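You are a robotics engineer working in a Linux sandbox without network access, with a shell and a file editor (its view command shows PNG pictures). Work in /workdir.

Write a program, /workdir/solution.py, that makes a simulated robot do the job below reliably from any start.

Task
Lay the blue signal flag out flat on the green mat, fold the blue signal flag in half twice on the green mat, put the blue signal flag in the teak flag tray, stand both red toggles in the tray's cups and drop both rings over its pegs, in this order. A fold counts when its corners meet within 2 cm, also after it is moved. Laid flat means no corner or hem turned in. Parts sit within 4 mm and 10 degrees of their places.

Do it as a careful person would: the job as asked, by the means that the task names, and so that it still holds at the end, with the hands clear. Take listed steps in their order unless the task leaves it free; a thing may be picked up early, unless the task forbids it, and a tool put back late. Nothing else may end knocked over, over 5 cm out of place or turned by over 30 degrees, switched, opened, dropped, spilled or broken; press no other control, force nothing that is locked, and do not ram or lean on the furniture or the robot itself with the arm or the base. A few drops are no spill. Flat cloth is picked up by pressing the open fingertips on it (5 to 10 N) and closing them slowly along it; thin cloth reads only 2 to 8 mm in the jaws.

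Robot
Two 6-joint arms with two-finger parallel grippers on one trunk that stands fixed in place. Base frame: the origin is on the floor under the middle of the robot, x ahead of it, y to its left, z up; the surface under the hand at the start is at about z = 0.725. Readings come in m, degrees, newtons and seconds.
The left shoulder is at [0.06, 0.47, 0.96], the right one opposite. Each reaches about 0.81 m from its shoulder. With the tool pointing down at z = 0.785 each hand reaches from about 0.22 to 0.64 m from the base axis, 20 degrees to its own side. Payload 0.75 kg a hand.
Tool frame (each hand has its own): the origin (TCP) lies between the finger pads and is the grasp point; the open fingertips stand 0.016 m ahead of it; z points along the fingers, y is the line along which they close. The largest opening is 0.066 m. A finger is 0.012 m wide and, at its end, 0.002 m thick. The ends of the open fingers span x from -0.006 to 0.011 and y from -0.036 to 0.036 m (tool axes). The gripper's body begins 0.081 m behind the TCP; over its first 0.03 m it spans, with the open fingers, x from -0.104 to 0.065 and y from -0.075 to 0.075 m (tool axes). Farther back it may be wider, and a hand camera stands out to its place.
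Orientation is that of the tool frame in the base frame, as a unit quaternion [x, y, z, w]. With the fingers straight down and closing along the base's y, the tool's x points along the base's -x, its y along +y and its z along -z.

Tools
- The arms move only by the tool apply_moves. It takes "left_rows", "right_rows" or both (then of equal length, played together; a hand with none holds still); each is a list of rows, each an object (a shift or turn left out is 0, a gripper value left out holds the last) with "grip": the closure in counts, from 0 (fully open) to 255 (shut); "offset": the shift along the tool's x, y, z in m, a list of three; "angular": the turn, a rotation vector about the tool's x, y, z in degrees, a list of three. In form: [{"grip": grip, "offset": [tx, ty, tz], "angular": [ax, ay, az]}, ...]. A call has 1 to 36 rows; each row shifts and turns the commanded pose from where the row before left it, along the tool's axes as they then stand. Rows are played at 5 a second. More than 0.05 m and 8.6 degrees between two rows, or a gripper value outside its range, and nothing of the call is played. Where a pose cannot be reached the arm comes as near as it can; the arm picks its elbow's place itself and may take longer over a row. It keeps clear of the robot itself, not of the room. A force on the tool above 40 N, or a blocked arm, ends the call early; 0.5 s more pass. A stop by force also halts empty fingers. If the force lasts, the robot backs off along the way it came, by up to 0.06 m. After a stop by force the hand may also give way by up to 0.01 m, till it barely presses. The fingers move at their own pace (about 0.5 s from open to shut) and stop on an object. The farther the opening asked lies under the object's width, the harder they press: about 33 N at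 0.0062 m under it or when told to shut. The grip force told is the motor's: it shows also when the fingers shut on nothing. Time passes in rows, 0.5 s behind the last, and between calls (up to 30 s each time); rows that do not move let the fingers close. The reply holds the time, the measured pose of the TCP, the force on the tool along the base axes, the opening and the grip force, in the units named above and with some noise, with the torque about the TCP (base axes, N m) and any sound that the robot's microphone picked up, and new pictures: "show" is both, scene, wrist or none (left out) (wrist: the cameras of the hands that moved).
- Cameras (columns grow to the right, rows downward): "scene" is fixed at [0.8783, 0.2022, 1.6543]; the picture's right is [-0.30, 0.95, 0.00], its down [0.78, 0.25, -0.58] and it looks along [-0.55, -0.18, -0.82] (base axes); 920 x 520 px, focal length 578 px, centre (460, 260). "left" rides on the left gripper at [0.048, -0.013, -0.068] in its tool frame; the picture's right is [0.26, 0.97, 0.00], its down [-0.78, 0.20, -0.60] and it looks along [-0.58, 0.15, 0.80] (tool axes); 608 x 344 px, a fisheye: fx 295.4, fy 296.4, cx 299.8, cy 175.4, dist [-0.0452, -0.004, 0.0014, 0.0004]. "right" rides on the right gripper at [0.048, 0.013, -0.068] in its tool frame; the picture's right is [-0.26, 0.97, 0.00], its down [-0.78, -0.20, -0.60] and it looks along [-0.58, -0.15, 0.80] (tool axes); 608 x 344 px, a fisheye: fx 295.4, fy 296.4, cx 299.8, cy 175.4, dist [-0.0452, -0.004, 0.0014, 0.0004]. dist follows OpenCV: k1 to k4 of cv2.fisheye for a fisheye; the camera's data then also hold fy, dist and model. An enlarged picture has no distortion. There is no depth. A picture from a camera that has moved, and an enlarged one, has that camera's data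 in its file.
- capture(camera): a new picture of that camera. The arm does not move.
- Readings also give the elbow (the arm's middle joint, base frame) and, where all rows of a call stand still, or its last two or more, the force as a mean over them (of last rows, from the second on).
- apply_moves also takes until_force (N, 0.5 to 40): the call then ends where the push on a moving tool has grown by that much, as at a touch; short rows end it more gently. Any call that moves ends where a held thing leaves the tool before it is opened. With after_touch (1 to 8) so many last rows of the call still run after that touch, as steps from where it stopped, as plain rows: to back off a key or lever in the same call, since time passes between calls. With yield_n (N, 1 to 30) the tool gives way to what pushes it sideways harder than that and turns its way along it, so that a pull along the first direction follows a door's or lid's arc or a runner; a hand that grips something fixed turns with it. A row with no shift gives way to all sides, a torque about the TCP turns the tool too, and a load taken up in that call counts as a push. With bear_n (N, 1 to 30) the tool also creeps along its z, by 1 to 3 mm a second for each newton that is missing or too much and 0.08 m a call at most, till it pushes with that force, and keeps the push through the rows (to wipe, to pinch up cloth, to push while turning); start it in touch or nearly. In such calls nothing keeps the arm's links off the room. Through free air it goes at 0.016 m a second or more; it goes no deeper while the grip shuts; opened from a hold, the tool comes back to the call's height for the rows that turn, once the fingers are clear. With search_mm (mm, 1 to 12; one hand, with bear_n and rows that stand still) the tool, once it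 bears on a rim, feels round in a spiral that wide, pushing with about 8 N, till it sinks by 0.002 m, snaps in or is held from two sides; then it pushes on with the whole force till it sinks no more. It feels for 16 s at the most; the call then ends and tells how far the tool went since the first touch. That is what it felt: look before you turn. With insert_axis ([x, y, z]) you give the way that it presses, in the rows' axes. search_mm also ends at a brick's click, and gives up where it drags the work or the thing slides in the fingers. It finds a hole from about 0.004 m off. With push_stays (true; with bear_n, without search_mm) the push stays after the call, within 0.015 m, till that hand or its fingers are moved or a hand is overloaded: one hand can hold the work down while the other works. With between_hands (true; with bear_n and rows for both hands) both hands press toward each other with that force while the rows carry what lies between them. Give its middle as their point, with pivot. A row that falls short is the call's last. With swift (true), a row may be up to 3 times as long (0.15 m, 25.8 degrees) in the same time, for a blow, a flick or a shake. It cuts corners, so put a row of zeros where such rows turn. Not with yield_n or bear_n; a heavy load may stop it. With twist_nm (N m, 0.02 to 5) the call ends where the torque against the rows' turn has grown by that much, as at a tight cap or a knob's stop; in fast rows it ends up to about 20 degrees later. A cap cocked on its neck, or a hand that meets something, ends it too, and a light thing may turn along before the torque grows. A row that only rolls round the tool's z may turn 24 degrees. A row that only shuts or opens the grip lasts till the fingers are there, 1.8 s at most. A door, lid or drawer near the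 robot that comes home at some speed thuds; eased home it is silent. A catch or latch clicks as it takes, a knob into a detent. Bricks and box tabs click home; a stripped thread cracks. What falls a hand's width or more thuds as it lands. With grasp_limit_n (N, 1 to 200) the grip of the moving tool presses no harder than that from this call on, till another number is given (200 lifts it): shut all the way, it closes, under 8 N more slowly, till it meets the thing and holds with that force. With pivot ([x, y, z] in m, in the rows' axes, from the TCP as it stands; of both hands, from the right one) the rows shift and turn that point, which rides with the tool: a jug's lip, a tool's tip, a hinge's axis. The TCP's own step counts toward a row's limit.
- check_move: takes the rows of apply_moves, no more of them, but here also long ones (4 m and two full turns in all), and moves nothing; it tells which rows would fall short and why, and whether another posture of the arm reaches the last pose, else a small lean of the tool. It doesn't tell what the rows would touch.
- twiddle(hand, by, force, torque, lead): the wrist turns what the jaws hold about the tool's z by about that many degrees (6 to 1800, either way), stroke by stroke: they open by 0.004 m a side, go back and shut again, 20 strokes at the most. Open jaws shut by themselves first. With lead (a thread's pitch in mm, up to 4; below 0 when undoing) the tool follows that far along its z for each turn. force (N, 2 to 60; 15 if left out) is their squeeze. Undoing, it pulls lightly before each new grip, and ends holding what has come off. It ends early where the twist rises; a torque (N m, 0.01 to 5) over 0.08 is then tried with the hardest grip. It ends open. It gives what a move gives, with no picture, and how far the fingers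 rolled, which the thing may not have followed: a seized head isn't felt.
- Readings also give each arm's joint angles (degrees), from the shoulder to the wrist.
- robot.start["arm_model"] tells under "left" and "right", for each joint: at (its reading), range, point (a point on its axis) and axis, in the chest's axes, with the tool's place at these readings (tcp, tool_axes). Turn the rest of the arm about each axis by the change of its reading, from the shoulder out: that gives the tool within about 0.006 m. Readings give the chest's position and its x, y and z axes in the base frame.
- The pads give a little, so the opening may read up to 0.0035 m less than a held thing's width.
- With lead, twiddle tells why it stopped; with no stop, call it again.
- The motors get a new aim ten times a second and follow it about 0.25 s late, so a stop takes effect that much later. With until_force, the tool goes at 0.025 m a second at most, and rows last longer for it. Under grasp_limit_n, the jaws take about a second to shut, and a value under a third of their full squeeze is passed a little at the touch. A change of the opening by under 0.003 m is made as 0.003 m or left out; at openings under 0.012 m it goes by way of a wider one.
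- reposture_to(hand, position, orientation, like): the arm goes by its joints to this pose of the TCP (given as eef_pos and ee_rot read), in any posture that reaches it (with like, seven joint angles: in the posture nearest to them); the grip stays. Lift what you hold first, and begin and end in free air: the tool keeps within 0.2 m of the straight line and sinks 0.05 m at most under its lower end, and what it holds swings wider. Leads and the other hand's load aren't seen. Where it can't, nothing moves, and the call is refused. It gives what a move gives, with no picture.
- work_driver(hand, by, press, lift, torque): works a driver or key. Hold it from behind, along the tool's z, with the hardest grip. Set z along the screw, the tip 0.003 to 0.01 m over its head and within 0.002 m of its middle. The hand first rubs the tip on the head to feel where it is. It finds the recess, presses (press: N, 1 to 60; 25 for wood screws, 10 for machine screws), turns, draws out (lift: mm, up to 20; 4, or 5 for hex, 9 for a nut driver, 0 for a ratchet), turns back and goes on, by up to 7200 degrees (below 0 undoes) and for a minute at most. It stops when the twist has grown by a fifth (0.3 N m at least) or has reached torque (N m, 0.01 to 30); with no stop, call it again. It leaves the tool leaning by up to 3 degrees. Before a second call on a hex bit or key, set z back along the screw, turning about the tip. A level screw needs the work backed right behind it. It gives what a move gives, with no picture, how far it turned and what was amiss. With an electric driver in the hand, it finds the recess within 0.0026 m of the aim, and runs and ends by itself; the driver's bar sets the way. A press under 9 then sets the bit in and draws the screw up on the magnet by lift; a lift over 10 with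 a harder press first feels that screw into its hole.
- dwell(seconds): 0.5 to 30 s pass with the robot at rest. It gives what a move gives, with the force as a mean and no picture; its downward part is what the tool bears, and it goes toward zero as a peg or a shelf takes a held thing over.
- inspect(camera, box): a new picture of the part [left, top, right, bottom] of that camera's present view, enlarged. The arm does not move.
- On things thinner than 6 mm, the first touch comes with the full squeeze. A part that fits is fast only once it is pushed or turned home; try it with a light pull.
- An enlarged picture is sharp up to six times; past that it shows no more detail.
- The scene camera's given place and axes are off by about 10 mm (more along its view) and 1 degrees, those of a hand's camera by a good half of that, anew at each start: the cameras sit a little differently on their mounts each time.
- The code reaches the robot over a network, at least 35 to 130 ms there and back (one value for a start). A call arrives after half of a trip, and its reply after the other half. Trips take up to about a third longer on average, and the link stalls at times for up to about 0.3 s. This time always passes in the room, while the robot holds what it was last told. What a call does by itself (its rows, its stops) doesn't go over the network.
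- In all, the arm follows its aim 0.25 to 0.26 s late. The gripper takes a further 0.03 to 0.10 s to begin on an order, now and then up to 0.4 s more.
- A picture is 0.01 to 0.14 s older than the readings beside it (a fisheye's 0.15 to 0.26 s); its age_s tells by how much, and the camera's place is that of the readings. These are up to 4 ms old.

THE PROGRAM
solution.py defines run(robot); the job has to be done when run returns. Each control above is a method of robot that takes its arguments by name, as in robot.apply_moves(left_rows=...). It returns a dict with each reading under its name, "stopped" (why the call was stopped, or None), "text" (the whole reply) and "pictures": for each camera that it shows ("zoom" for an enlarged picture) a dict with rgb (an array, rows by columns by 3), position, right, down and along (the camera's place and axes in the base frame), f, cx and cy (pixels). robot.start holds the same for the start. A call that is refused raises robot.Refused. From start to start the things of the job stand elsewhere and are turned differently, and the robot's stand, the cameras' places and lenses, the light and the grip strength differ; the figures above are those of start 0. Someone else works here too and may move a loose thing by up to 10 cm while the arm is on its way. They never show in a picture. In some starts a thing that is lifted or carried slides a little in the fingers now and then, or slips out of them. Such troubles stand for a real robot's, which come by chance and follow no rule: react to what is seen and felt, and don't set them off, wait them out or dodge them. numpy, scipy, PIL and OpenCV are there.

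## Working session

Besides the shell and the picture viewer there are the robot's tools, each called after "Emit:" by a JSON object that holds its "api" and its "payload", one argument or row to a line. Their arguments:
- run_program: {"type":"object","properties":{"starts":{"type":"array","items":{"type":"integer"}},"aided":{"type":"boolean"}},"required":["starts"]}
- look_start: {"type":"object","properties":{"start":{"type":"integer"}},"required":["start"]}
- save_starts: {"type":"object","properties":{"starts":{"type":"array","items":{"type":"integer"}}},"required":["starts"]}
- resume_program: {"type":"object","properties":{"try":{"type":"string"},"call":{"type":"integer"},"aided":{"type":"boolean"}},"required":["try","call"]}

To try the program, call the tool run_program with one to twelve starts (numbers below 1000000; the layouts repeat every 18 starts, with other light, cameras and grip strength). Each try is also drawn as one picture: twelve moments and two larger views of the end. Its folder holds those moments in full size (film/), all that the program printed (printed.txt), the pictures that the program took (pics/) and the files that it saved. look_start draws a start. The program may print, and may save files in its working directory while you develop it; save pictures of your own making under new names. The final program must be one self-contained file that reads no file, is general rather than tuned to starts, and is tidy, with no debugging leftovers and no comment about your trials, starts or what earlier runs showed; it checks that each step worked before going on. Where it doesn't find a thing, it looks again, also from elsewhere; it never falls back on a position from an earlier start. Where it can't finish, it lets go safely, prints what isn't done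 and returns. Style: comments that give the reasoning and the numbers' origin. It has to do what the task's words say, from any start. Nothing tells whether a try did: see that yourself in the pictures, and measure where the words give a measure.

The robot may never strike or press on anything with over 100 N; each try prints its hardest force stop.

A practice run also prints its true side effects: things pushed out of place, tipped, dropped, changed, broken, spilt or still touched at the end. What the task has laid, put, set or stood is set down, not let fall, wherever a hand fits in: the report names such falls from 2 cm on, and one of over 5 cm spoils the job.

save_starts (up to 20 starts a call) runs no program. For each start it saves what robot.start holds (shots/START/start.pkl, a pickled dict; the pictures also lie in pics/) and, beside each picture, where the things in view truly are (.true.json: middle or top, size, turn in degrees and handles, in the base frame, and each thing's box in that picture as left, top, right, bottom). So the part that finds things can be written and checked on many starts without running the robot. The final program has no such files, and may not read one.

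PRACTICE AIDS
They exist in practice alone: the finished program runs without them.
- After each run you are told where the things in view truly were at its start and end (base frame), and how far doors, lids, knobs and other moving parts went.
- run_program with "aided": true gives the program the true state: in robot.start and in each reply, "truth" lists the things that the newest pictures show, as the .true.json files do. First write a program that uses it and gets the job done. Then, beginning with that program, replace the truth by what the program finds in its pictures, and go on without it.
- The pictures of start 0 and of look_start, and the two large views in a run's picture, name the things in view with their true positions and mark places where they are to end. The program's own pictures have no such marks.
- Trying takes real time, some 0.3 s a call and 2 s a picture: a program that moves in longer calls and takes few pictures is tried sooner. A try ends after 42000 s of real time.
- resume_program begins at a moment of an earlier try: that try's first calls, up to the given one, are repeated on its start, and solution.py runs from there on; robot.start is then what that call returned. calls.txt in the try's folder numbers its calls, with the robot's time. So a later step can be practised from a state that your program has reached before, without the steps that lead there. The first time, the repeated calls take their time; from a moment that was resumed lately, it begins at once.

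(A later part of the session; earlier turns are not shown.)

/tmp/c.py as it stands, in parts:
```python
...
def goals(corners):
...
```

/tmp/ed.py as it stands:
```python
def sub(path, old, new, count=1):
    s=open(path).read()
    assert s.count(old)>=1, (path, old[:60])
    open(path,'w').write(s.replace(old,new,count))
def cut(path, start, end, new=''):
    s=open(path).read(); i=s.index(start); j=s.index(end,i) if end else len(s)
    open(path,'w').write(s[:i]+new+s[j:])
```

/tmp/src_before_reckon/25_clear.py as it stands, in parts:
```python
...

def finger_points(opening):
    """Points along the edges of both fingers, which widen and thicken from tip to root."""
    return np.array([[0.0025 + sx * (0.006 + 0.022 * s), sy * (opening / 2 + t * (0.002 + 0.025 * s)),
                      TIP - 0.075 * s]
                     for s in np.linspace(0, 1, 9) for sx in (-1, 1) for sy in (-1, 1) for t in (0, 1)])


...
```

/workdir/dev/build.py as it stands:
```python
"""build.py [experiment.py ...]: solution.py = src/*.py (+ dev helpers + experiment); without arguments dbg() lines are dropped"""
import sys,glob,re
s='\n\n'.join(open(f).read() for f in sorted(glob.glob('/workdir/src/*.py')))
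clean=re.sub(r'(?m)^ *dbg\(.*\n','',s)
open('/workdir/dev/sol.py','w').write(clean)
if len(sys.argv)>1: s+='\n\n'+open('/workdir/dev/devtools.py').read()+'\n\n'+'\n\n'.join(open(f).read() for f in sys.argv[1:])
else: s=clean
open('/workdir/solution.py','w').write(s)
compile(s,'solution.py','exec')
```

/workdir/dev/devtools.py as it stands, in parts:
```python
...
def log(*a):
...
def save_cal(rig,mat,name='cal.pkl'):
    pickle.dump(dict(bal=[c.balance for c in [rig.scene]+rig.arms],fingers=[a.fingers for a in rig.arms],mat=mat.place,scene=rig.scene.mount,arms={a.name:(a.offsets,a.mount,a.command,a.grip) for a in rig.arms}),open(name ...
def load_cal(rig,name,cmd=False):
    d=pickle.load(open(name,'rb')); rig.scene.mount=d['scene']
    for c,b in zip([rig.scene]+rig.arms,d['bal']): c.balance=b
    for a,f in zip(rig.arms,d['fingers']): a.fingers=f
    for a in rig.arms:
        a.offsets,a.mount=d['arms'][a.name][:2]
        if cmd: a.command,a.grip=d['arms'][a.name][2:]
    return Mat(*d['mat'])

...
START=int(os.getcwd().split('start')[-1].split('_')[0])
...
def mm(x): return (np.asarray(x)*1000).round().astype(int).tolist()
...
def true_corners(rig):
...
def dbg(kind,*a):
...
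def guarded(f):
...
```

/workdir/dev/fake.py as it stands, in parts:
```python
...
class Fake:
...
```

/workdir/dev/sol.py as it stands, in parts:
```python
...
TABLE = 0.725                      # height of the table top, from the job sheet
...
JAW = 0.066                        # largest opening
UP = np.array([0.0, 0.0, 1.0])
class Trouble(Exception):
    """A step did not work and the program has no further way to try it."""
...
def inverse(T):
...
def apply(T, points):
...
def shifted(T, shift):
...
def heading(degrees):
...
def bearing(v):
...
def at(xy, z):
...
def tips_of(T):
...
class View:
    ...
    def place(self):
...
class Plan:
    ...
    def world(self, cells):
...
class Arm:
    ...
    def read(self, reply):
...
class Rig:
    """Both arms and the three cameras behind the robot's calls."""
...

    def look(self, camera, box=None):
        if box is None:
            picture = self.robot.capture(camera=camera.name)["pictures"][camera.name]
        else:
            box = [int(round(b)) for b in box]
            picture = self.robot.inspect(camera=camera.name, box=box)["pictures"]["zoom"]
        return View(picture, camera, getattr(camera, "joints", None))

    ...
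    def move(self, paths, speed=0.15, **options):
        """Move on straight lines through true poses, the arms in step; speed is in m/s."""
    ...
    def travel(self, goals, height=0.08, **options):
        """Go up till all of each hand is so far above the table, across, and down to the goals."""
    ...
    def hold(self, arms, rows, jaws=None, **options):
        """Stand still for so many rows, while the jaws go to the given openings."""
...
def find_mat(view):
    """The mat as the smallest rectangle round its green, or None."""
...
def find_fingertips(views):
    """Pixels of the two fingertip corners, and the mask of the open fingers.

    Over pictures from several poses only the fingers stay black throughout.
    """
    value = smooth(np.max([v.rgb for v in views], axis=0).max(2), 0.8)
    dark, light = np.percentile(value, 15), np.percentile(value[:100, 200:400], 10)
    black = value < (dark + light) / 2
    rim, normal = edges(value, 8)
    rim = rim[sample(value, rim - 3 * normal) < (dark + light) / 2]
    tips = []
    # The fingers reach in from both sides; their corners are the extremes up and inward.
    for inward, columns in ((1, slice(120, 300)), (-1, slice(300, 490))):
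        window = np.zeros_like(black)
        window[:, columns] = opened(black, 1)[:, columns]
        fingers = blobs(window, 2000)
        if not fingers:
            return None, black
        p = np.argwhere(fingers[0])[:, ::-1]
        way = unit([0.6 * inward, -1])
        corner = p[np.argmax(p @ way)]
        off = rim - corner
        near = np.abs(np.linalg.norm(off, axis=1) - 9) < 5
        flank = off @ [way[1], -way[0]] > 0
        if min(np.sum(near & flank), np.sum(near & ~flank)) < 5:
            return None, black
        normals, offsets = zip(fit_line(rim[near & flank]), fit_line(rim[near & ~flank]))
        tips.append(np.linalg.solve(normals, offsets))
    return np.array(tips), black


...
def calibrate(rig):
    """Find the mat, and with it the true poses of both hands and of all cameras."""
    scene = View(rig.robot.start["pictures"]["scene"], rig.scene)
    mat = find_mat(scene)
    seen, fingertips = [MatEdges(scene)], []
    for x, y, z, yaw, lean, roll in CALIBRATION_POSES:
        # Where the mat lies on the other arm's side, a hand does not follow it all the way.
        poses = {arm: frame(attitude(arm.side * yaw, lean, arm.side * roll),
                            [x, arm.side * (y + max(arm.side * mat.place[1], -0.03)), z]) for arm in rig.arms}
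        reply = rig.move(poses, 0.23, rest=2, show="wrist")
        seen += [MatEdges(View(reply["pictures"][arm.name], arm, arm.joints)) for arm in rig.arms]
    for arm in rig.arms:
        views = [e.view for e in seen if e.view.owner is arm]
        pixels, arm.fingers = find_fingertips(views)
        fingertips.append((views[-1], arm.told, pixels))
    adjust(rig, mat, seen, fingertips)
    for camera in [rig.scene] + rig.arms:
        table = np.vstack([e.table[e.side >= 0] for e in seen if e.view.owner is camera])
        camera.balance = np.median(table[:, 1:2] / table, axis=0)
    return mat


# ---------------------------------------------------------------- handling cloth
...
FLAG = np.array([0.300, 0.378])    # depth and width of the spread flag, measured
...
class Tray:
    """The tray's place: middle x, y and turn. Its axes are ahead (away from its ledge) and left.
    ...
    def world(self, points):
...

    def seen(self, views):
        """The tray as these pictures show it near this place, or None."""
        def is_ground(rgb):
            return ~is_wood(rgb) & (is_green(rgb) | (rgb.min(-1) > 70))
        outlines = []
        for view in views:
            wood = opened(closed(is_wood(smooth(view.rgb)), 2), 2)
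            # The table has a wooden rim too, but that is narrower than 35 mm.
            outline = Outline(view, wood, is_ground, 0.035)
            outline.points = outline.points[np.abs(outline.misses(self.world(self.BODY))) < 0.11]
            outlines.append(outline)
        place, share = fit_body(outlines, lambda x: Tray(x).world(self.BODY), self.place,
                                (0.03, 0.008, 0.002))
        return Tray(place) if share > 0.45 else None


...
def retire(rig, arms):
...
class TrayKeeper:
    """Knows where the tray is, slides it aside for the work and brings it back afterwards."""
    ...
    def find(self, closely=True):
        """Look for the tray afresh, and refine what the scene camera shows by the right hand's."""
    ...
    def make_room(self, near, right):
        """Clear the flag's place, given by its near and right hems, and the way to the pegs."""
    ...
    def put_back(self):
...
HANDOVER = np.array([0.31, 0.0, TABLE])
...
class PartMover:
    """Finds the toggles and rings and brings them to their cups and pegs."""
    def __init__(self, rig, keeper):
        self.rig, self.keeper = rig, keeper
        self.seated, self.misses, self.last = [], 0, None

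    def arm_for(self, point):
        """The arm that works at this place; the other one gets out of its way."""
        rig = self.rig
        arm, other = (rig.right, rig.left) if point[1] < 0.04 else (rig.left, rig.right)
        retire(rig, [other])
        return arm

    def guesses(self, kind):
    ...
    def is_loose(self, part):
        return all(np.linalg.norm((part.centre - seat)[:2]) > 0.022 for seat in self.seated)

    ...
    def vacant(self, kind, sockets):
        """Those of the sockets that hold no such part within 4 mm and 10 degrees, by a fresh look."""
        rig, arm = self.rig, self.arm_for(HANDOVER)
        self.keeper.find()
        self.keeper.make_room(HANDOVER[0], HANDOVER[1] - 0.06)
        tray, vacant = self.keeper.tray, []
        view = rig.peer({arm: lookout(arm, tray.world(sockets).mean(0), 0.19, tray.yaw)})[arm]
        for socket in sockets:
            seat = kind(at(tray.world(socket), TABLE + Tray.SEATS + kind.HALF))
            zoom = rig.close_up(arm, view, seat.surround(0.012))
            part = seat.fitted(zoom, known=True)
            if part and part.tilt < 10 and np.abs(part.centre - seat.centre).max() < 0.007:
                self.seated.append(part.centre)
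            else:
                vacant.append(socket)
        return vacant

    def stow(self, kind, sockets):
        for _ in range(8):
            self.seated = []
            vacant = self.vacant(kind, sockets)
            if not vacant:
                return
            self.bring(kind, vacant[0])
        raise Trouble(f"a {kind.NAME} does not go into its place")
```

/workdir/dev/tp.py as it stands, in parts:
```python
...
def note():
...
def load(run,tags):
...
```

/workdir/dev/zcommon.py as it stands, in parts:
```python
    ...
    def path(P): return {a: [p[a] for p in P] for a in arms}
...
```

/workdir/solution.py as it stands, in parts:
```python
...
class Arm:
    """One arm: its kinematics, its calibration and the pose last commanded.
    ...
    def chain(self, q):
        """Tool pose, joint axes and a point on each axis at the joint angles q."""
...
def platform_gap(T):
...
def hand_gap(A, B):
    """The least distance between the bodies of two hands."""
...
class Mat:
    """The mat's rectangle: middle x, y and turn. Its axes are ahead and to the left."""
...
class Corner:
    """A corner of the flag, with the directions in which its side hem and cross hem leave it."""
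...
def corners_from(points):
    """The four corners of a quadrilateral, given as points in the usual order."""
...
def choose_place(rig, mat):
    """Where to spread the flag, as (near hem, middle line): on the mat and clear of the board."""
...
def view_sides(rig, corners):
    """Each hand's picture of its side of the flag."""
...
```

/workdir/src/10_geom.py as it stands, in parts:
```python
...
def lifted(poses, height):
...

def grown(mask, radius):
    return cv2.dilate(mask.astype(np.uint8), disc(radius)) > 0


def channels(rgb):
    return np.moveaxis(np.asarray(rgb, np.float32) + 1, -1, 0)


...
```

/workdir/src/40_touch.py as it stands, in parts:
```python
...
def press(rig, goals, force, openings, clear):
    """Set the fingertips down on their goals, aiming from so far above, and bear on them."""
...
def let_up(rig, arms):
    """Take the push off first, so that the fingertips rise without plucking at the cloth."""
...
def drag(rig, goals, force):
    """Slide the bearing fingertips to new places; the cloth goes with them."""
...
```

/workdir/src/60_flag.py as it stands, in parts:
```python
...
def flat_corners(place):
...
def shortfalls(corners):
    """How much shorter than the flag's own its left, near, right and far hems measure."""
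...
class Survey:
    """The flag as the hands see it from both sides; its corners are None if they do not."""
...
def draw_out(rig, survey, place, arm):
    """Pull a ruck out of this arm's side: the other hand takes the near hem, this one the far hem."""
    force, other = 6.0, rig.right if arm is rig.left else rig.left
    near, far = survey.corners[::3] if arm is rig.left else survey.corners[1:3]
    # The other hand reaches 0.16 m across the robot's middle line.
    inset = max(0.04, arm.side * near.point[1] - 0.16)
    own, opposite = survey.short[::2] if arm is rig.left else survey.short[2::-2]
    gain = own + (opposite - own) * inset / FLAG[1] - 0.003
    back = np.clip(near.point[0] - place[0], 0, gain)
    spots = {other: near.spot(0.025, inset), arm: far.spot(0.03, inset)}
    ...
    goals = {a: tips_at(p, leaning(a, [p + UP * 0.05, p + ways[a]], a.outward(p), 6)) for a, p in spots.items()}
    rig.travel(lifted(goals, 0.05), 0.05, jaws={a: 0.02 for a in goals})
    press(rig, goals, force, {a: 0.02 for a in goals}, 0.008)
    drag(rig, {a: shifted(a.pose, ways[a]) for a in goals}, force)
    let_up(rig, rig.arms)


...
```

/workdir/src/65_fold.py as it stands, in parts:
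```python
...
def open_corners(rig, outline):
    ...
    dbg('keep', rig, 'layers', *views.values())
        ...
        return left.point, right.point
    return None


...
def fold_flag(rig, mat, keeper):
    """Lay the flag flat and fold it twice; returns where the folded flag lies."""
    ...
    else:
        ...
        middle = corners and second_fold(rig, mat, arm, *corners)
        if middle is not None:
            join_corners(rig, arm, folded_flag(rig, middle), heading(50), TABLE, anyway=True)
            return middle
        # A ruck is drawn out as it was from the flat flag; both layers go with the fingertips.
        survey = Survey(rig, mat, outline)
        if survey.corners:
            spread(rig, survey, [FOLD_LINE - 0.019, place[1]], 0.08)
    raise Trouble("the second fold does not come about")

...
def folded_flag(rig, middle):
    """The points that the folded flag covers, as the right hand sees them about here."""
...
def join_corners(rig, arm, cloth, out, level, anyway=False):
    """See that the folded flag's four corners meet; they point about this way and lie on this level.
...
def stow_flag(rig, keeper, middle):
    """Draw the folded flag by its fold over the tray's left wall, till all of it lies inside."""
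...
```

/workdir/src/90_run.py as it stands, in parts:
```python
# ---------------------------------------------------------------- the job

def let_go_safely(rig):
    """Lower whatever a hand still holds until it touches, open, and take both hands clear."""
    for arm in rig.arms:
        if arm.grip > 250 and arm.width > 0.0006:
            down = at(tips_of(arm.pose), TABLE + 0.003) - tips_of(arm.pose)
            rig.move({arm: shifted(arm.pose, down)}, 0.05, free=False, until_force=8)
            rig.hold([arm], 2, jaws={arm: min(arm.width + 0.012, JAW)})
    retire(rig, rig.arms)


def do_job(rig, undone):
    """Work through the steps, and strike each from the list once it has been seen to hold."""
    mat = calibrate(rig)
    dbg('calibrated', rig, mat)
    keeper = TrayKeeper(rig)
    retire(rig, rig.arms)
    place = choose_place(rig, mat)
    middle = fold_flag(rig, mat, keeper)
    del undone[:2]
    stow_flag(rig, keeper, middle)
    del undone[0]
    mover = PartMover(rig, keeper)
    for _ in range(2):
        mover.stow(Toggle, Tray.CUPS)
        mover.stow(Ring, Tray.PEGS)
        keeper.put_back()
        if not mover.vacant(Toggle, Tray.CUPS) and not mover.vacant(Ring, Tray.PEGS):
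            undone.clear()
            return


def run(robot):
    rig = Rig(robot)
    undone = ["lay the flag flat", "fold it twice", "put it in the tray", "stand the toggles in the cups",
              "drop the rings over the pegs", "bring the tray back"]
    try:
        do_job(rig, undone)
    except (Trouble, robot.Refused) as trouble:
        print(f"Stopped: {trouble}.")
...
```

```bash
cd /workdir; for s in 216 217 218 219 220 221 222 223 224 228; do grep -hE "^mode|   grip|swung|^PINCH" runs/046_start$s/log.txt | tr '\n' ' '; echo; done
```

```text
mode 0 {} 0.045 PINCH l w2.1 d [121, 119] r w1.8 d [128, 113]    grip 0.0024 3.2    swung 0.0024 3.2 None 
mode 3 {} 0.045 PINCH l w1.7 d [124, 122] r w2.0 d [125, 112]    grip 0.0022 3.2    swung 0.002 3.5 None 
mode 0 {'grasp_limit_n': 12} 0.045 PINCH l w2.0 d [129, 118] r w2.0 d [124, 117]    grip 0.0022 10.0    swung 0.0022 10.1 None 
mode 3 {'grasp_limit_n': 12} 0.045 PINCH l w1.9 d [127, 116] r w1.9 d [130, 111]    grip 0.0022 14.0    swung 0.0022 13.5 None 
mode 0 {} 0.055 PINCH l w2.0 d [127, 117] r w2.0 d [125, 115]    grip 0.0025 7.6    swung 0.0022 8.0 None 
mode 3 {} 0.055 PINCH l w1.9 d [129, 116] r w1.9 d [125, 118]    grip 0.0023 6.8    swung 0.0023 6.4 None 
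mode 0 {'grasp_limit_n': 12} 0.055 PINCH l w1.5 d [130, 117] r w2.3 d [125, 115]    grip 0.0027 10.7    swung 0.0027 10.5 None 
mode 3 {'grasp_limit_n': 12} 0.055 PINCH l w2.8 d [130, 118] r w1.8 d [122, 117]    grip 0.0022 13.6    swung 0.0022 13.6 None 
mode 0 {} 0.065 PINCH l w2.0 d [126, 118] r w1.8 d [125, 118]    grip 0.003 4.1    swung 0.002 33.3 None 
mode 3 {} 0.065 PINCH l w1.8 d [122, 118] r w1.8 d [127, 111]    grip 0.0018 33.1    swung 0.0018 32.6 None 
```

```bash
cd /workdir; python3 - <<'E'
exec(open('/tmp/ed.py').read())
p='/workdir/src/90_run.py'
open(p,'w').write('''# ---------------------------------------------------------------- the job

STEPS = ["lay the flag flat and fold it twice", "put the flag in the tray", "stand the toggles in the cups",
         "drop the rings over the pegs", "slide the tray back to its place"]


def job(rig):
    """Do the steps in their order; yields after each one that has been seen to hold."""
    mat, keeper = calibrate(rig), TrayKeeper(rig)
    dbg('calibrated', rig, mat)
    mover, places = PartMover(rig, keeper), [(Toggle, Tray.CUPS), (Ring, Tray.PEGS)]
    middle = fold_flag(rig, mat, keeper)
    yield
    stow_flag(rig, keeper, middle)
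    dbg('shape', rig, 'STOWED')
    yield
    for kind, sockets in places:
        mover.stow(kind, sockets)
        yield
    keeper.put_back()
    # The parts are looked at once more after that ride, and put right if need be.
    for kind, sockets in places:
        mover.stow(kind, sockets)
    keeper.put_back()
    dbg('shape', rig, 'END')
    yield


def let_go_safely(rig):
    """Lower whatever a hand still holds until it touches, open, and take both hands clear."""
    for arm in rig.arms:
        if arm.grip > 250 and arm.width > 0.0006:
            down = at(tips_of(arm.pose), TABLE + 0.003) - tips_of(arm.pose)
            rig.move({arm: shifted(arm.pose, down)}, 0.05, free=False, until_force=8)
            rig.hold([arm], 2, jaws={arm: min(arm.width + 0.012, JAW)})
    retire(rig, rig.arms)


def run(robot):
    rig, undone = Rig(robot), list(STEPS)
    try:
        for _ in job(rig):
            undone.pop(0)
    except (Trouble, robot.Refused) as trouble:
        print(f"Stopped: {trouble}.")
    print("Not done: " + "; ".join(undone) + "." if undone else "All done.")
    let_go_safely(rig)
''')

p='/workdir/src/20_arm.py'
sub(p,'''    def look(self, camera, box=None):''','''    def other(self, arm):
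        return self.right if arm is self.left else self.left

    def look(self, camera, box=None):''')
p='/workdir/src/60_flag.py'
sub(p,'force, other = 6.0, rig.right if arm is rig.left else rig.left','force, other = 6.0, rig.other(arm)')
p='/workdir/src/46_tray_sight.py'
sub(p,'''    def seen(self, views):''','''    def holds(self, points, margin=0.0):
        """Whether the points lie within its walls."""
        own = apply(inverse(self.pose), points) - self.INSIDE
        return np.all(np.abs(own[..., :2]) < self.HALF_INSIDE + margin, axis=-1)

    def seen(self, views):''')
p='/workdir/src/70_parts.py'
sub(p,'''        rig = self.rig
        arm, other = (rig.right, rig.left) if point[1] < 0.04 else (rig.left, rig.right)
        retire(rig, [other])
        return arm
''','''        arm = self.rig.right if point[1] < 0.04 else self.rig.left
        retire(self.rig, [self.rig.other(arm)])
        return arm
''')
sub(p,'''        return all(np.linalg.norm((part.centre - seat)[:2]) > 0.022 for seat in self.seated)''',
'''        return all(np.linalg.norm((part.centre - self.keeper.tray.world(socket))[:2]) > 0.022
                   for socket in self.filled)''')
sub(p,'self.seated, self.misses, self.last = [], 0, None','self.filled, self.misses, self.last = [], 0, None')
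sub(p,'''        self.keeper.find()
        self.keeper.make_room(HANDOVER[0], HANDOVER[1] - 0.06)
        tray, vacant = self.keeper.tray, []
''','''        tray, vacant, self.filled = self.keeper.find(), [], []
''')
sub(p,'self.seated.append(part.centre)','self.filled.append(socket)')
sub(p,'''            self.seated = []
            vacant = self.vacant(kind, sockets)
            if not vacant:
                return
''','''            vacant = self.vacant(kind, sockets)
            if not vacant:
                return
            self.keeper.make_room(HANDOVER[0], HANDOVER[1] - 0.06)
''')
p='/workdir/src/30_calib.py'
sub(p,'''    """Pixels of the two fingertip corners, and the mask of the open fingers.
''','''    """Pixels of the two fingertip corners, or None.
''')
sub(p,'return None, black','return None',5)
sub(p,'return np.array(tips), black','return np.array(tips)')
sub(p,'''    mat = find_mat(scene)
''','''    mat = find_mat(scene)
    if mat is None:
        # The hands may hide it.
        retire(rig, rig.arms)
        scene = rig.look(rig.scene)
        mat = find_mat(scene)
    if mat is None:
        raise Trouble("the mat is not to be found")
''')
sub(p,'''        pixels, arm.fingers = find_fingertips(views)
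        fingertips.append((views[-1], arm.told, pixels))
''','''        pixels = find_fingertips(views)
        if pixels is not None:
            fingertips.append((views[-1], arm.told, pixels))
''')
sub(p,'''        table = np.vstack([e.table[e.side >= 0] for e in seen if e.view.owner is camera])
        camera.balance''','''        table = np.vstack([e.table[e.side >= 0] for e in seen if e.view.owner is camera])
        dbg('log', 'edge points', camera.name, len(table), 'fingertips', len(fingertips))
        if len(table) < 20:
            raise Trouble(f"the {camera.name} camera does not see the mat's edges")
        camera.balance''')
p='/workdir/src/65_fold.py'
sub(p,'''        if middle is not None:
            join_corners(rig, arm, folded_flag(rig, middle), heading(50), TABLE, anyway=True)
            return middle
''','''        if middle is not None:
            cloth = folded_flag(rig, middle)
            dbg('log', 'folded size', mm(np.ptp(cloth, axis=0)))
            if np.ptp(cloth, axis=0).max() < 0.6 * FLAG[1]:
                join_corners(rig, arm, cloth, heading(50), TABLE, anyway=True)
                return middle
''')
p='/workdir/dev/devtools.py'
sub(p,"fingers=[a.fingers for a in rig.arms],","")
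sub(p,"    for a,f in zip(rig.arms,d['fingers']): a.fingers=f\n","")
open(p,'a').write('''def grip(rig,arms): log('   grip',*[f"{a.name[0]} w{a.width*1000:.1f} {rig.reply[a.name+'_grasp_force']}" for a in arms])
def tips(rig,near,found):
    C=true_corners(rig)
    if found is None: return log('   tips NONE near',mm(near[:2]))
    T,u=found; m=T.mean(0) if C is None else C.mean(0)
    log('   tips',mm((T-m)[:,:2]),'spread',mm(np.linalg.norm(T[:,None]-T,axis=2).max()),'way',round(bearing(u)),'near off',mm((near-m)[:2]),'' if C is None else f"true {mm((C-m)[:,:2])}")
def calibrated(rig,mat):
    import json
    T=json.load(open(f'/workdir/shots/{START%18}/pics/000_scene.true.json'))['things']
    DEV['off']=mat.place[:2]-[t for t in T if t['name']=='green mat'][0]['top'][:2]
    save_cal(rig,mat); log('CAL',rig.reply['t'],'mat',mm(mat.place[:2]),'off',mm(DEV['off']))
''')
E
cat > dev/full.py <<'E'
_run=run
def print(*a): log('PRINT',*a); __builtins__['print'](*a) if isinstance(__builtins__,dict) else __builtins__.print(*a)
run=guarded(_run)
E
python3 dev/build.py dev/full.py; python3 dev/lint.py; python3 dev/lint.py dev/sol.py -u; sed -n 1,80p dev/fake.py
```

```text
UNDEFINED __builtins__ in print 2265
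unused grown
unused finger_points
long lines [904, 921, 996, 1183, 1188, 1200, 1477, 1682, 1703, 1704, 1785, 1827, 1835, 1839, 1903]
"""A kinematic stand-in for syntax/reach checks: replays pictures, moves perfectly."""
import pickle,sys,os,numpy as np,json
from scipy.spatial.transform import Rotation as Rot
class Fake:
    class Refused(Exception): pass
    def __init__(s,start):
        s.start=pickle.load(open(f'/workdir/shots/{start}/start.pkl','rb')); s.start['truth']=json.load(open(f'/workdir/shots/{start}/pics/000_scene.true.json'))['things']; s.r=dict(s.start)
    def apply_moves(s,**k):
        r=dict(s.r)
        for h in('left','right'):
            p=np.array(r[h+'_eef_pos']);R=Rot.from_quat(r[h+'_ee_rot']);rows=k.get(h+'_rows',[]); assert len(rows)<=36
            for w in rows:
                assert np.linalg.norm(w['offset'])<=0.05*(3 if k.get('swift') else 1) and np.linalg.norm(w['angular'])<=8.6*(3 if k.get('swift') else 1) and 0<=w.get('grip',0)<=255,w
                p=p+R.apply(w['offset']);R=R*Rot.from_rotvec(w['angular'],degrees=True); r['t']+=0.2/len([x for x in k if x.endswith('rows')])
                a=s.arms[h]; q,ok=a.solve(s.S.frame(R.as_matrix(),p),np.radians(r[h+'_joint angles'])[a.real]); 
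                if not ok: print('unreachable',h,p)
                J=np.zeros(7);J[a.real]=np.degrees(q);r[h+'_joint angles']=J
                if 'grip' in w: r[h+'_grip_width']=0.066*(1-w['grip']/255)
            r[h+'_eef_pos']=p;r[h+'_ee_rot']=R.as_quat(); r[h+'_ft_force']=[0,0,s.arms[h].felt]
        r['t']+=0.5; s.r=r; return r
    def capture(s,camera): return s.r
    def inspect(s,camera,box): return {'pictures':{'zoom':s.start['pictures'][camera]}}
if __name__=='__main__':
    st=int(sys.argv[1]); d=f'/tmp/fake_start{st}'; os.makedirs(d,exist_ok=True); os.chdir(d); sys.path.insert(0,'/workdir')
    import solution as S
    f=Fake(st%18); f.S=S; f.arms={h:S.Arm(h,f.start) for h in('left','right')}
    for a in f.arms.values(): a.felt=0
    S.STIFFNESS=S.STIFFNESS*1e4; S.STICTION=S.STICTION*1e-3; S.bear=lambda *a:None
    def cal(rig):
        for a in rig.arms: a.fingers=None
        return S.Mat(*f.start['truth'][1]['top'][:2],0)
    S.FAKE=True; S.calibrate=cal; S.load_cal=lambda rig,*a,**k: cal(rig); S.run(f); print('t',f.r['t'])
```

```bash
cd /workdir; cat > dev/full.py <<'E'
run=guarded(run)
E
cat > dev/dry9.py <<'E'
import sys,os; st=int(sys.argv[1]); d=f'/tmp/fake_start{st}'; os.makedirs(d,exist_ok=True); os.chdir(d); sys.path[:0]=['/workdir','/workdir/dev']
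import solution as S, numpy as np, pickle
from fake import Fake
f=Fake(st%18); f.S=S; f.arms={h:S.Arm(h,f.start) for h in('left','right')}
for a in f.arms.values(): a.felt=0
f.start['stopped']=f.r['stopped']=None
S.STIFFNESS=S.STIFFNESS*1e4; S.STICTION=S.STICTION*1e-3; S.bear=lambda *a:None
mx,my=[t for t in f.start['truth'] if t['name']=='green mat'][0]['top'][:2]
S.calibrate=lambda rig:S.Mat(mx,my,0); S.calibrated=lambda *a:None
class B:
    def bulge(s,p,o): return 0.003
seq=iter([[0,.13,0,.18],[.03,.01,.02,.01],[0.005,.01,.06,.01],[0,.01,0,.04],[0,.04,0,.01],None])
class Sv:
    def __init__(s,rig,mat,exp):
        S.view_sides(rig,exp); sh=next(seq); s.flat=sh is None; s.short=np.array(sh or [0,0,0,0.]); s.borders={a:B() for a in rig.arms}
        P=np.array([c.point for c in S.flat_corners(S.choose_place(rig,mat))])
        if s.short[1]>0.1: P=np.array([[-.133,.122,0],[-.142,-.132,0],[.158,-.124,0],[.162,.071,0]])+[mx,my,.725]
        else: P[3,0]-=s.short[0]; P[2,0]-=s.short[2]; P[3,1]-=s.short[3]; P[0,1]-=s.short[1]
        s.corners=S.corners_from(P)
S.Survey=Sv
class K:
    def __init__(s,r): s.tray=S.Tray([0.4,my-0.42,0.2])
    def find(s): return s.tray
    def make_room(s,*a): pass
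    def put_back(s): pass
S.TrayKeeper=K; S.PartMover.stow=lambda *a:None
S.Corner.seen=lambda s,*a,**k:s
ff=S.folded_flag
def folded(rig,m):
    try: ff(rig,m)
    except S.Trouble: pass
    return np.array([[m[0]+a,m[1]+b,0.737] for a in np.arange(-.07,.07,.005) for b in np.arange(-.07,.075,.005)])
S.folded_flag=folded
n=[0]
def lc(v,near,out):
    n[0]+=1; d=[.02,.012,.009,.004,.01,.004][n[0]-1]; t=np.cross(S.UP,S.heading(38)); return np.array([near+t*d,near-t*d]),S.heading(38)
S.loose_corners=lc
S.Arm.width=property(lambda s:0.002,lambda s,v:None)
S.shape=S.pinched=S.pairs=lambda *a:None
gaps=[]
play=S.Rig.play
def pl(s,c,*a,**k):
    for i in range(len(next(iter(c.values())))):
        P={x:(x.chain(c[x][i])[0] if x in c else x.pose) for x in s.arms}
        g=(min(S.platform_gap(T) for T in P.values()),S.hand_gap(*P.values()),min(S.apply(T,S.BODY_POINTS)[:,2].min() for T in P.values())-.725)
        if g[0]<0.008 or g[1]<0.015 or g[2]<0.015: S.log('   CLOSE',S.mm(g),[S.mm(S.tips_of(T)) for T in P.values()],sys._getframe(3).f_code.co_name,sys._getframe(2).f_code.co_name)
    return play(s,c,*a,**k)
S.Rig.play=pl
S.run(f); print(st,mx,my,f.r['t']); print(''.join(l for l in open('log.txt') if not l.startswith(('Q ','P ','S ','PINCH','     stroke','   V','   aim','   tips','   grip','   folded','   bundle'))))
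E
python3 dev/build.py dev/full.py; for s in 0 14 12 1; do python3 dev/dry9.py $s 2>&1 | cut -c1-200 | head -40; done
```

```text
All done.
0 0.415 0.005 171.49999999999812
   squeeze 53 out 38 yaw 48 lean 10
   squeeze 30 out 38 yaw 38 lean 12
   squeeze 26 out 38 yaw 38 lean 14
   squeeze 26 out 38 yaw 38 lean 10

All done.
14 0.465 -0.095 173.29999999999808
   squeeze 53 out 38 yaw 48 lean 16
   squeeze 30 out 38 yaw 38 lean 20
   squeeze 26 out 38 yaw 38 lean 24
   squeeze 26 out 38 yaw 38 lean 10

All done.
12 0.415 0.105 176.69999999999774
   CLOSE [86, 13, 182] [[349, 72, 833], [455, -86, 833]] draw_out travel
   CLOSE [72, 7, 165] [[336, 36, 819], [463, -83, 819]] draw_out travel
   CLOSE [58, 15, 149] [[322, 0, 804], [470, -80, 804]] draw_out travel
   squeeze 53 out 38 yaw -132 lean 10
   squeeze 30 out 38 yaw -142 lean 10
   squeeze 26 out 38 yaw -142 lean 10
   squeeze 26 out 38 yaw 38 lean 10

All done.
1 0.465 -0.045 173.0999999999981
   squeeze 53 out 38 yaw 48 lean 16
   squeeze 30 out 38 yaw 38 lean 20
   squeeze 26 out 38 yaw 38 lean 24
   squeeze 26 out 38 yaw 38 lean 10
```

```bash
cd /workdir; cat > /tmp/td.py <<'E'
exec(open('/workdir/dev/tp.py').read())
run_=sys.argv[1]
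rows=list(load(run_,['sides']))
class R: pass
class A:
    def __init__(s,side): s.side=side
rig=R(); rig.left,rig.right=rig.arms=[A(1),A(-1)]
for (s,_,vl,dl,T,off),(_,_,vr,dr,_,_) in zip(rows[::2],rows[1::2]):
    f=f'/workdir/runs/{run_}_start{s}/cal.pkl'
    import os
    mat=Mat(*pickle.load(open(f if os.path.exists(f) else f'/workdir/dev/cal/{s}.pkl','rb'))['mat'])
    C=np.array([t for t in T if t['name']=='blue signal flag'][0]['own_corners'])+off
    view_sides=lambda *a:{rig.left:vl,rig.right:vr}
    sv=Survey(rig,mat,corners_from(C))
    print(s,sv.flat,note(),'true',mm(shortfalls(corners_from(C))),'err',mm([(c.point-p)[:2] for c,p in zip(sv.corners,C)]))
E
python3 /tmp/td.py 046
```

```text
216 False short [9, 128, 2, 181] [122, 152] False true [1, 124, 0, 183] err [[-1, -2], [-2, 2], [-2, 2], [-2, 4]]
216 True short [0, 14, 0, 19] [13, 11] True true [1, 11, 1, 16] err [[-1, -2], [0, 1], [3, 1], [-4, 6]]
217 False short [8, 128, 1, 181] [123, 153] False true [1, 124, 0, 183] err [[-3, -2], [-1, 2], [0, 3], [-3, 4]]
217 True short [6, 10, 0, 4] [10, 2] True true [5, 7, 0, 2] err [[-2, -2], [1, 1], [2, 1], [0, 4]]
218 False short [8, 128, 1, 181] [127, 153] False true [1, 124, 0, 183] err [[-2, -2], [-1, 2], [0, 4], [-2, 5]]
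218 True short [0, 17, 0, 10] [16, 4] True true [1, 13, 0, 8] err [[0, -2], [1, 2], [3, 2], [0, 6]]
219 False short [9, 127, 1, 183] [124, 154] False true [1, 124, 0, 183] err [[0, -2], [0, 2], [0, 3], [-2, 3]]
219 True short [1, 12, -4, 11] [11, 5] True true [0, 11, 1, 12] err [[-1, -1], [1, -1], [5, 0], [-2, 6]]
220 False short [9, 127, 1, 182] [122, 154] False true [1, 124, 0, 183] err [[0, 0], [-2, 4], [-2, 2], [-2, 3]]
220 True short [-1, 9, 2, 19] [10, 12] True true [1, 7, 1, 16] err [[0, 0], [-1, 2], [1, 1], [1, 5]]
221 False short [11, 127, 1, 180] [122, 153] False true [1, 124, 0, 183] err [[1, 1], [-3, 4], [-2, 2], [-3, 4]]
221 True short [-1, 11, 1, 15] [11, 7] True true [1, 8, 1, 12] err [[0, 0], [-2, 3], [1, 0], [-3, 6]]
222 False short [8, 129, 1, 182] [122, 154] False true [1, 124, 0, 183] err [[0, -1], [-3, 4], [-2, 1], [-1, 2]]
222 True short [3, 17, 1, 12] [17, 5] True true [2, 15, 0, 10] err [[1, 1], [-1, 2], [2, -1], [3, 3]]
223 False short [9, 127, 1, 183] [127, 182] True true [0, 125, 1, 186] err [[0, 0], [-3, 3], [-1, 0], [-2, 2]]
223 True short [1, 6, 1, 22] [5, 14] True true [0, 4, 0, 20] err [[2, 1], [-4, 3], [-1, -1], [0, 5]]
224 False short [10, 128, 1, 181] [123, 153] False true [1, 124, 0, 183] err [[1, 0], [-3, 4], [-2, 2], [-2, 4]]
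224 True short [-1, 8, 1, 25] [8, 16] True true [1, 4, 0, 21] err [[-1, -1], [0, 3], [2, 0], [-5, 5]]
228 False short [8, 129, 2, 182] [123, 154] False true [1, 124, 0, 183] err [[-2, -3], [-1, 2], [-1, 3], [-3, 4]]
228 True short [0, 9, 0, 8] [9, 4] True true [1, 6, 1, 8] err [[-3, -3], [2, 0], [3, 2], [-6, 6]]
230 False short [6, 126, 2, 182] [126, 153] False true [1, 124, 0, 183] err [[-2, -3], [-1, -1], [-1, 2], [-1, 3]]
230 False short [32, 9, 19, 4] [6, 1] True true [27, 4, 18, 8] err [[-3, -5], [-1, 0], [0, 1], [-2, 5]]
230 False short [31, 5, 20, 10] [4, 0] True true [32, 4, 18, 7] err [[-1, -2], [1, 0], [0, 2], [6, -1]]
230 False short [32, 10, 18, 11] [9, 0] True true [31, 8, 17, 8] err [[0, -3], [0, -1], [0, 1], [4, -2]]
230 False short [30, 6, 19, 9] [4, 1] True true [32, 3, 18, 6] err [[-2, -4], [0, 0], [1, 3], [6, 0]]
230 False short [33, 13, 16, 10] [13, 0] True true [31, 10, 18, 6] err [[0, -3], [-2, 1], [2, 3], [4, -2]]
230 False short [32, 4, 21, 8] [4, 0] True true [32, 3, 19, 6] err [[0, -2], [0, -1], [0, 2], [6, 0]]
232 False short [8, 129, 2, 181] [122, 153] False true [1, 124, 0, 183] err [[-4, -3], [1, 2], [1, 3], [-4, 5]]
232 False short [9, 5, 0, 42] [5, 34] True true [8, 3, 1, 38] err [[-3, -2], [1, 0], [4, 4], [3, 0]]
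232 False short [27, 5, 1, 20] [5, 6] True true [24, 2, 1, 15] err [[-4, -2], [1, 0], [3, 3], [-1, -1]]
232 False short [75, 6, 57, 17] [7, 5] True true [70, 3, 55, 12] err [[-3, -2], [2, 1], [2, 4], [-1, -1]]
232 False short [70, 5, 43, 9] [6, 1] True true [71, 2, 40, 7] err [[-5, -1], [2, 1], [2, 4], [2, 2]]
232 False short [74, 10, 42, 11] [9, 2] True true [72, 7, 41, 8] err [[-3, -3], [1, 0], [2, 3], [1, 0]]
232 False short [73, 4, 41, 9] [5, 1] True true [73, 3, 39, 8] err [[-3, 0], [2, 0], [2, 3], [2, 1]]
232 False short [75, 10, 40, 11] [9, 2] True true [73, 6, 40, 8] err [[-3, -4], [1, 0], [3, 2], [1, -1]]
232 False short [75, 5, 43, 10] [5, 3] True true [76, 3, 41, 7] err [[-4, -1], [2, 1], [3, 4], [2, 1]]
232 False short [79, 8, 41, 12] [9, 5] True true [76, 6, 41, 7] err [[-2, -2], [2, 0], [4, 4], [1, -1]]
```

```bash
cd /workdir; python3 - <<'E'
exec(open('/tmp/ed.py').read())
p='/workdir/src/60_flag.py'
sub(p,'''    rig.travel(lifted(goals, 0.05), 0.05, jaws={a: 0.02 for a in goals})
    press(rig, goals, force, {a: 0.02 for a in goals}, 0.008)
    drag(rig, {a: shifted(a.pose, ways[a]) for a in goals}, force)
    let_up(rig, rig.arms)
''','''    # The hands go there and back in turn, for their ways cross.
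    for a in (arm, other):
        rig.travel({a: shifted(goals[a], UP * 0.05)}, 0.05, jaws={a: 0.02})
    press(rig, goals, force, {a: 0.02 for a in goals}, 0.008)
    drag(rig, {a: shifted(a.pose, ways[a]) for a in goals}, force)
    let_up(rig, rig.arms)
    retire(rig, [other])
''')
p='/workdir/src/25_clear.py'
cut(p,'def finger_points','BODY_POINTS')
sub(p,']]])\n\n\nBODY_POINTS',']]])\nBODY_POINTS')
p='/workdir/src/10_geom.py'
cut(p,'def grown(','def channels')
E
python3 dev/build.py dev/full.py; python3 dev/lint.py; for s in 12 14; do python3 dev/dry9.py $s 2>&1 | cut -c1-200 | head -20; done
```

```text
All done.
12 0.415 0.105 188.2999999999971
   squeeze 53 out 38 yaw -132 lean 10
   squeeze 30 out 38 yaw -142 lean 10
   squeeze 26 out 38 yaw -142 lean 10
   squeeze 26 out 38 yaw 38 lean 10

All done.
14 0.465 -0.095 184.69999999999743
   squeeze 53 out 38 yaw 48 lean 16
   squeeze 30 out 38 yaw 38 lean 20
   squeeze 26 out 38 yaw 38 lean 24
   squeeze 26 out 38 yaw 38 lean 10
```

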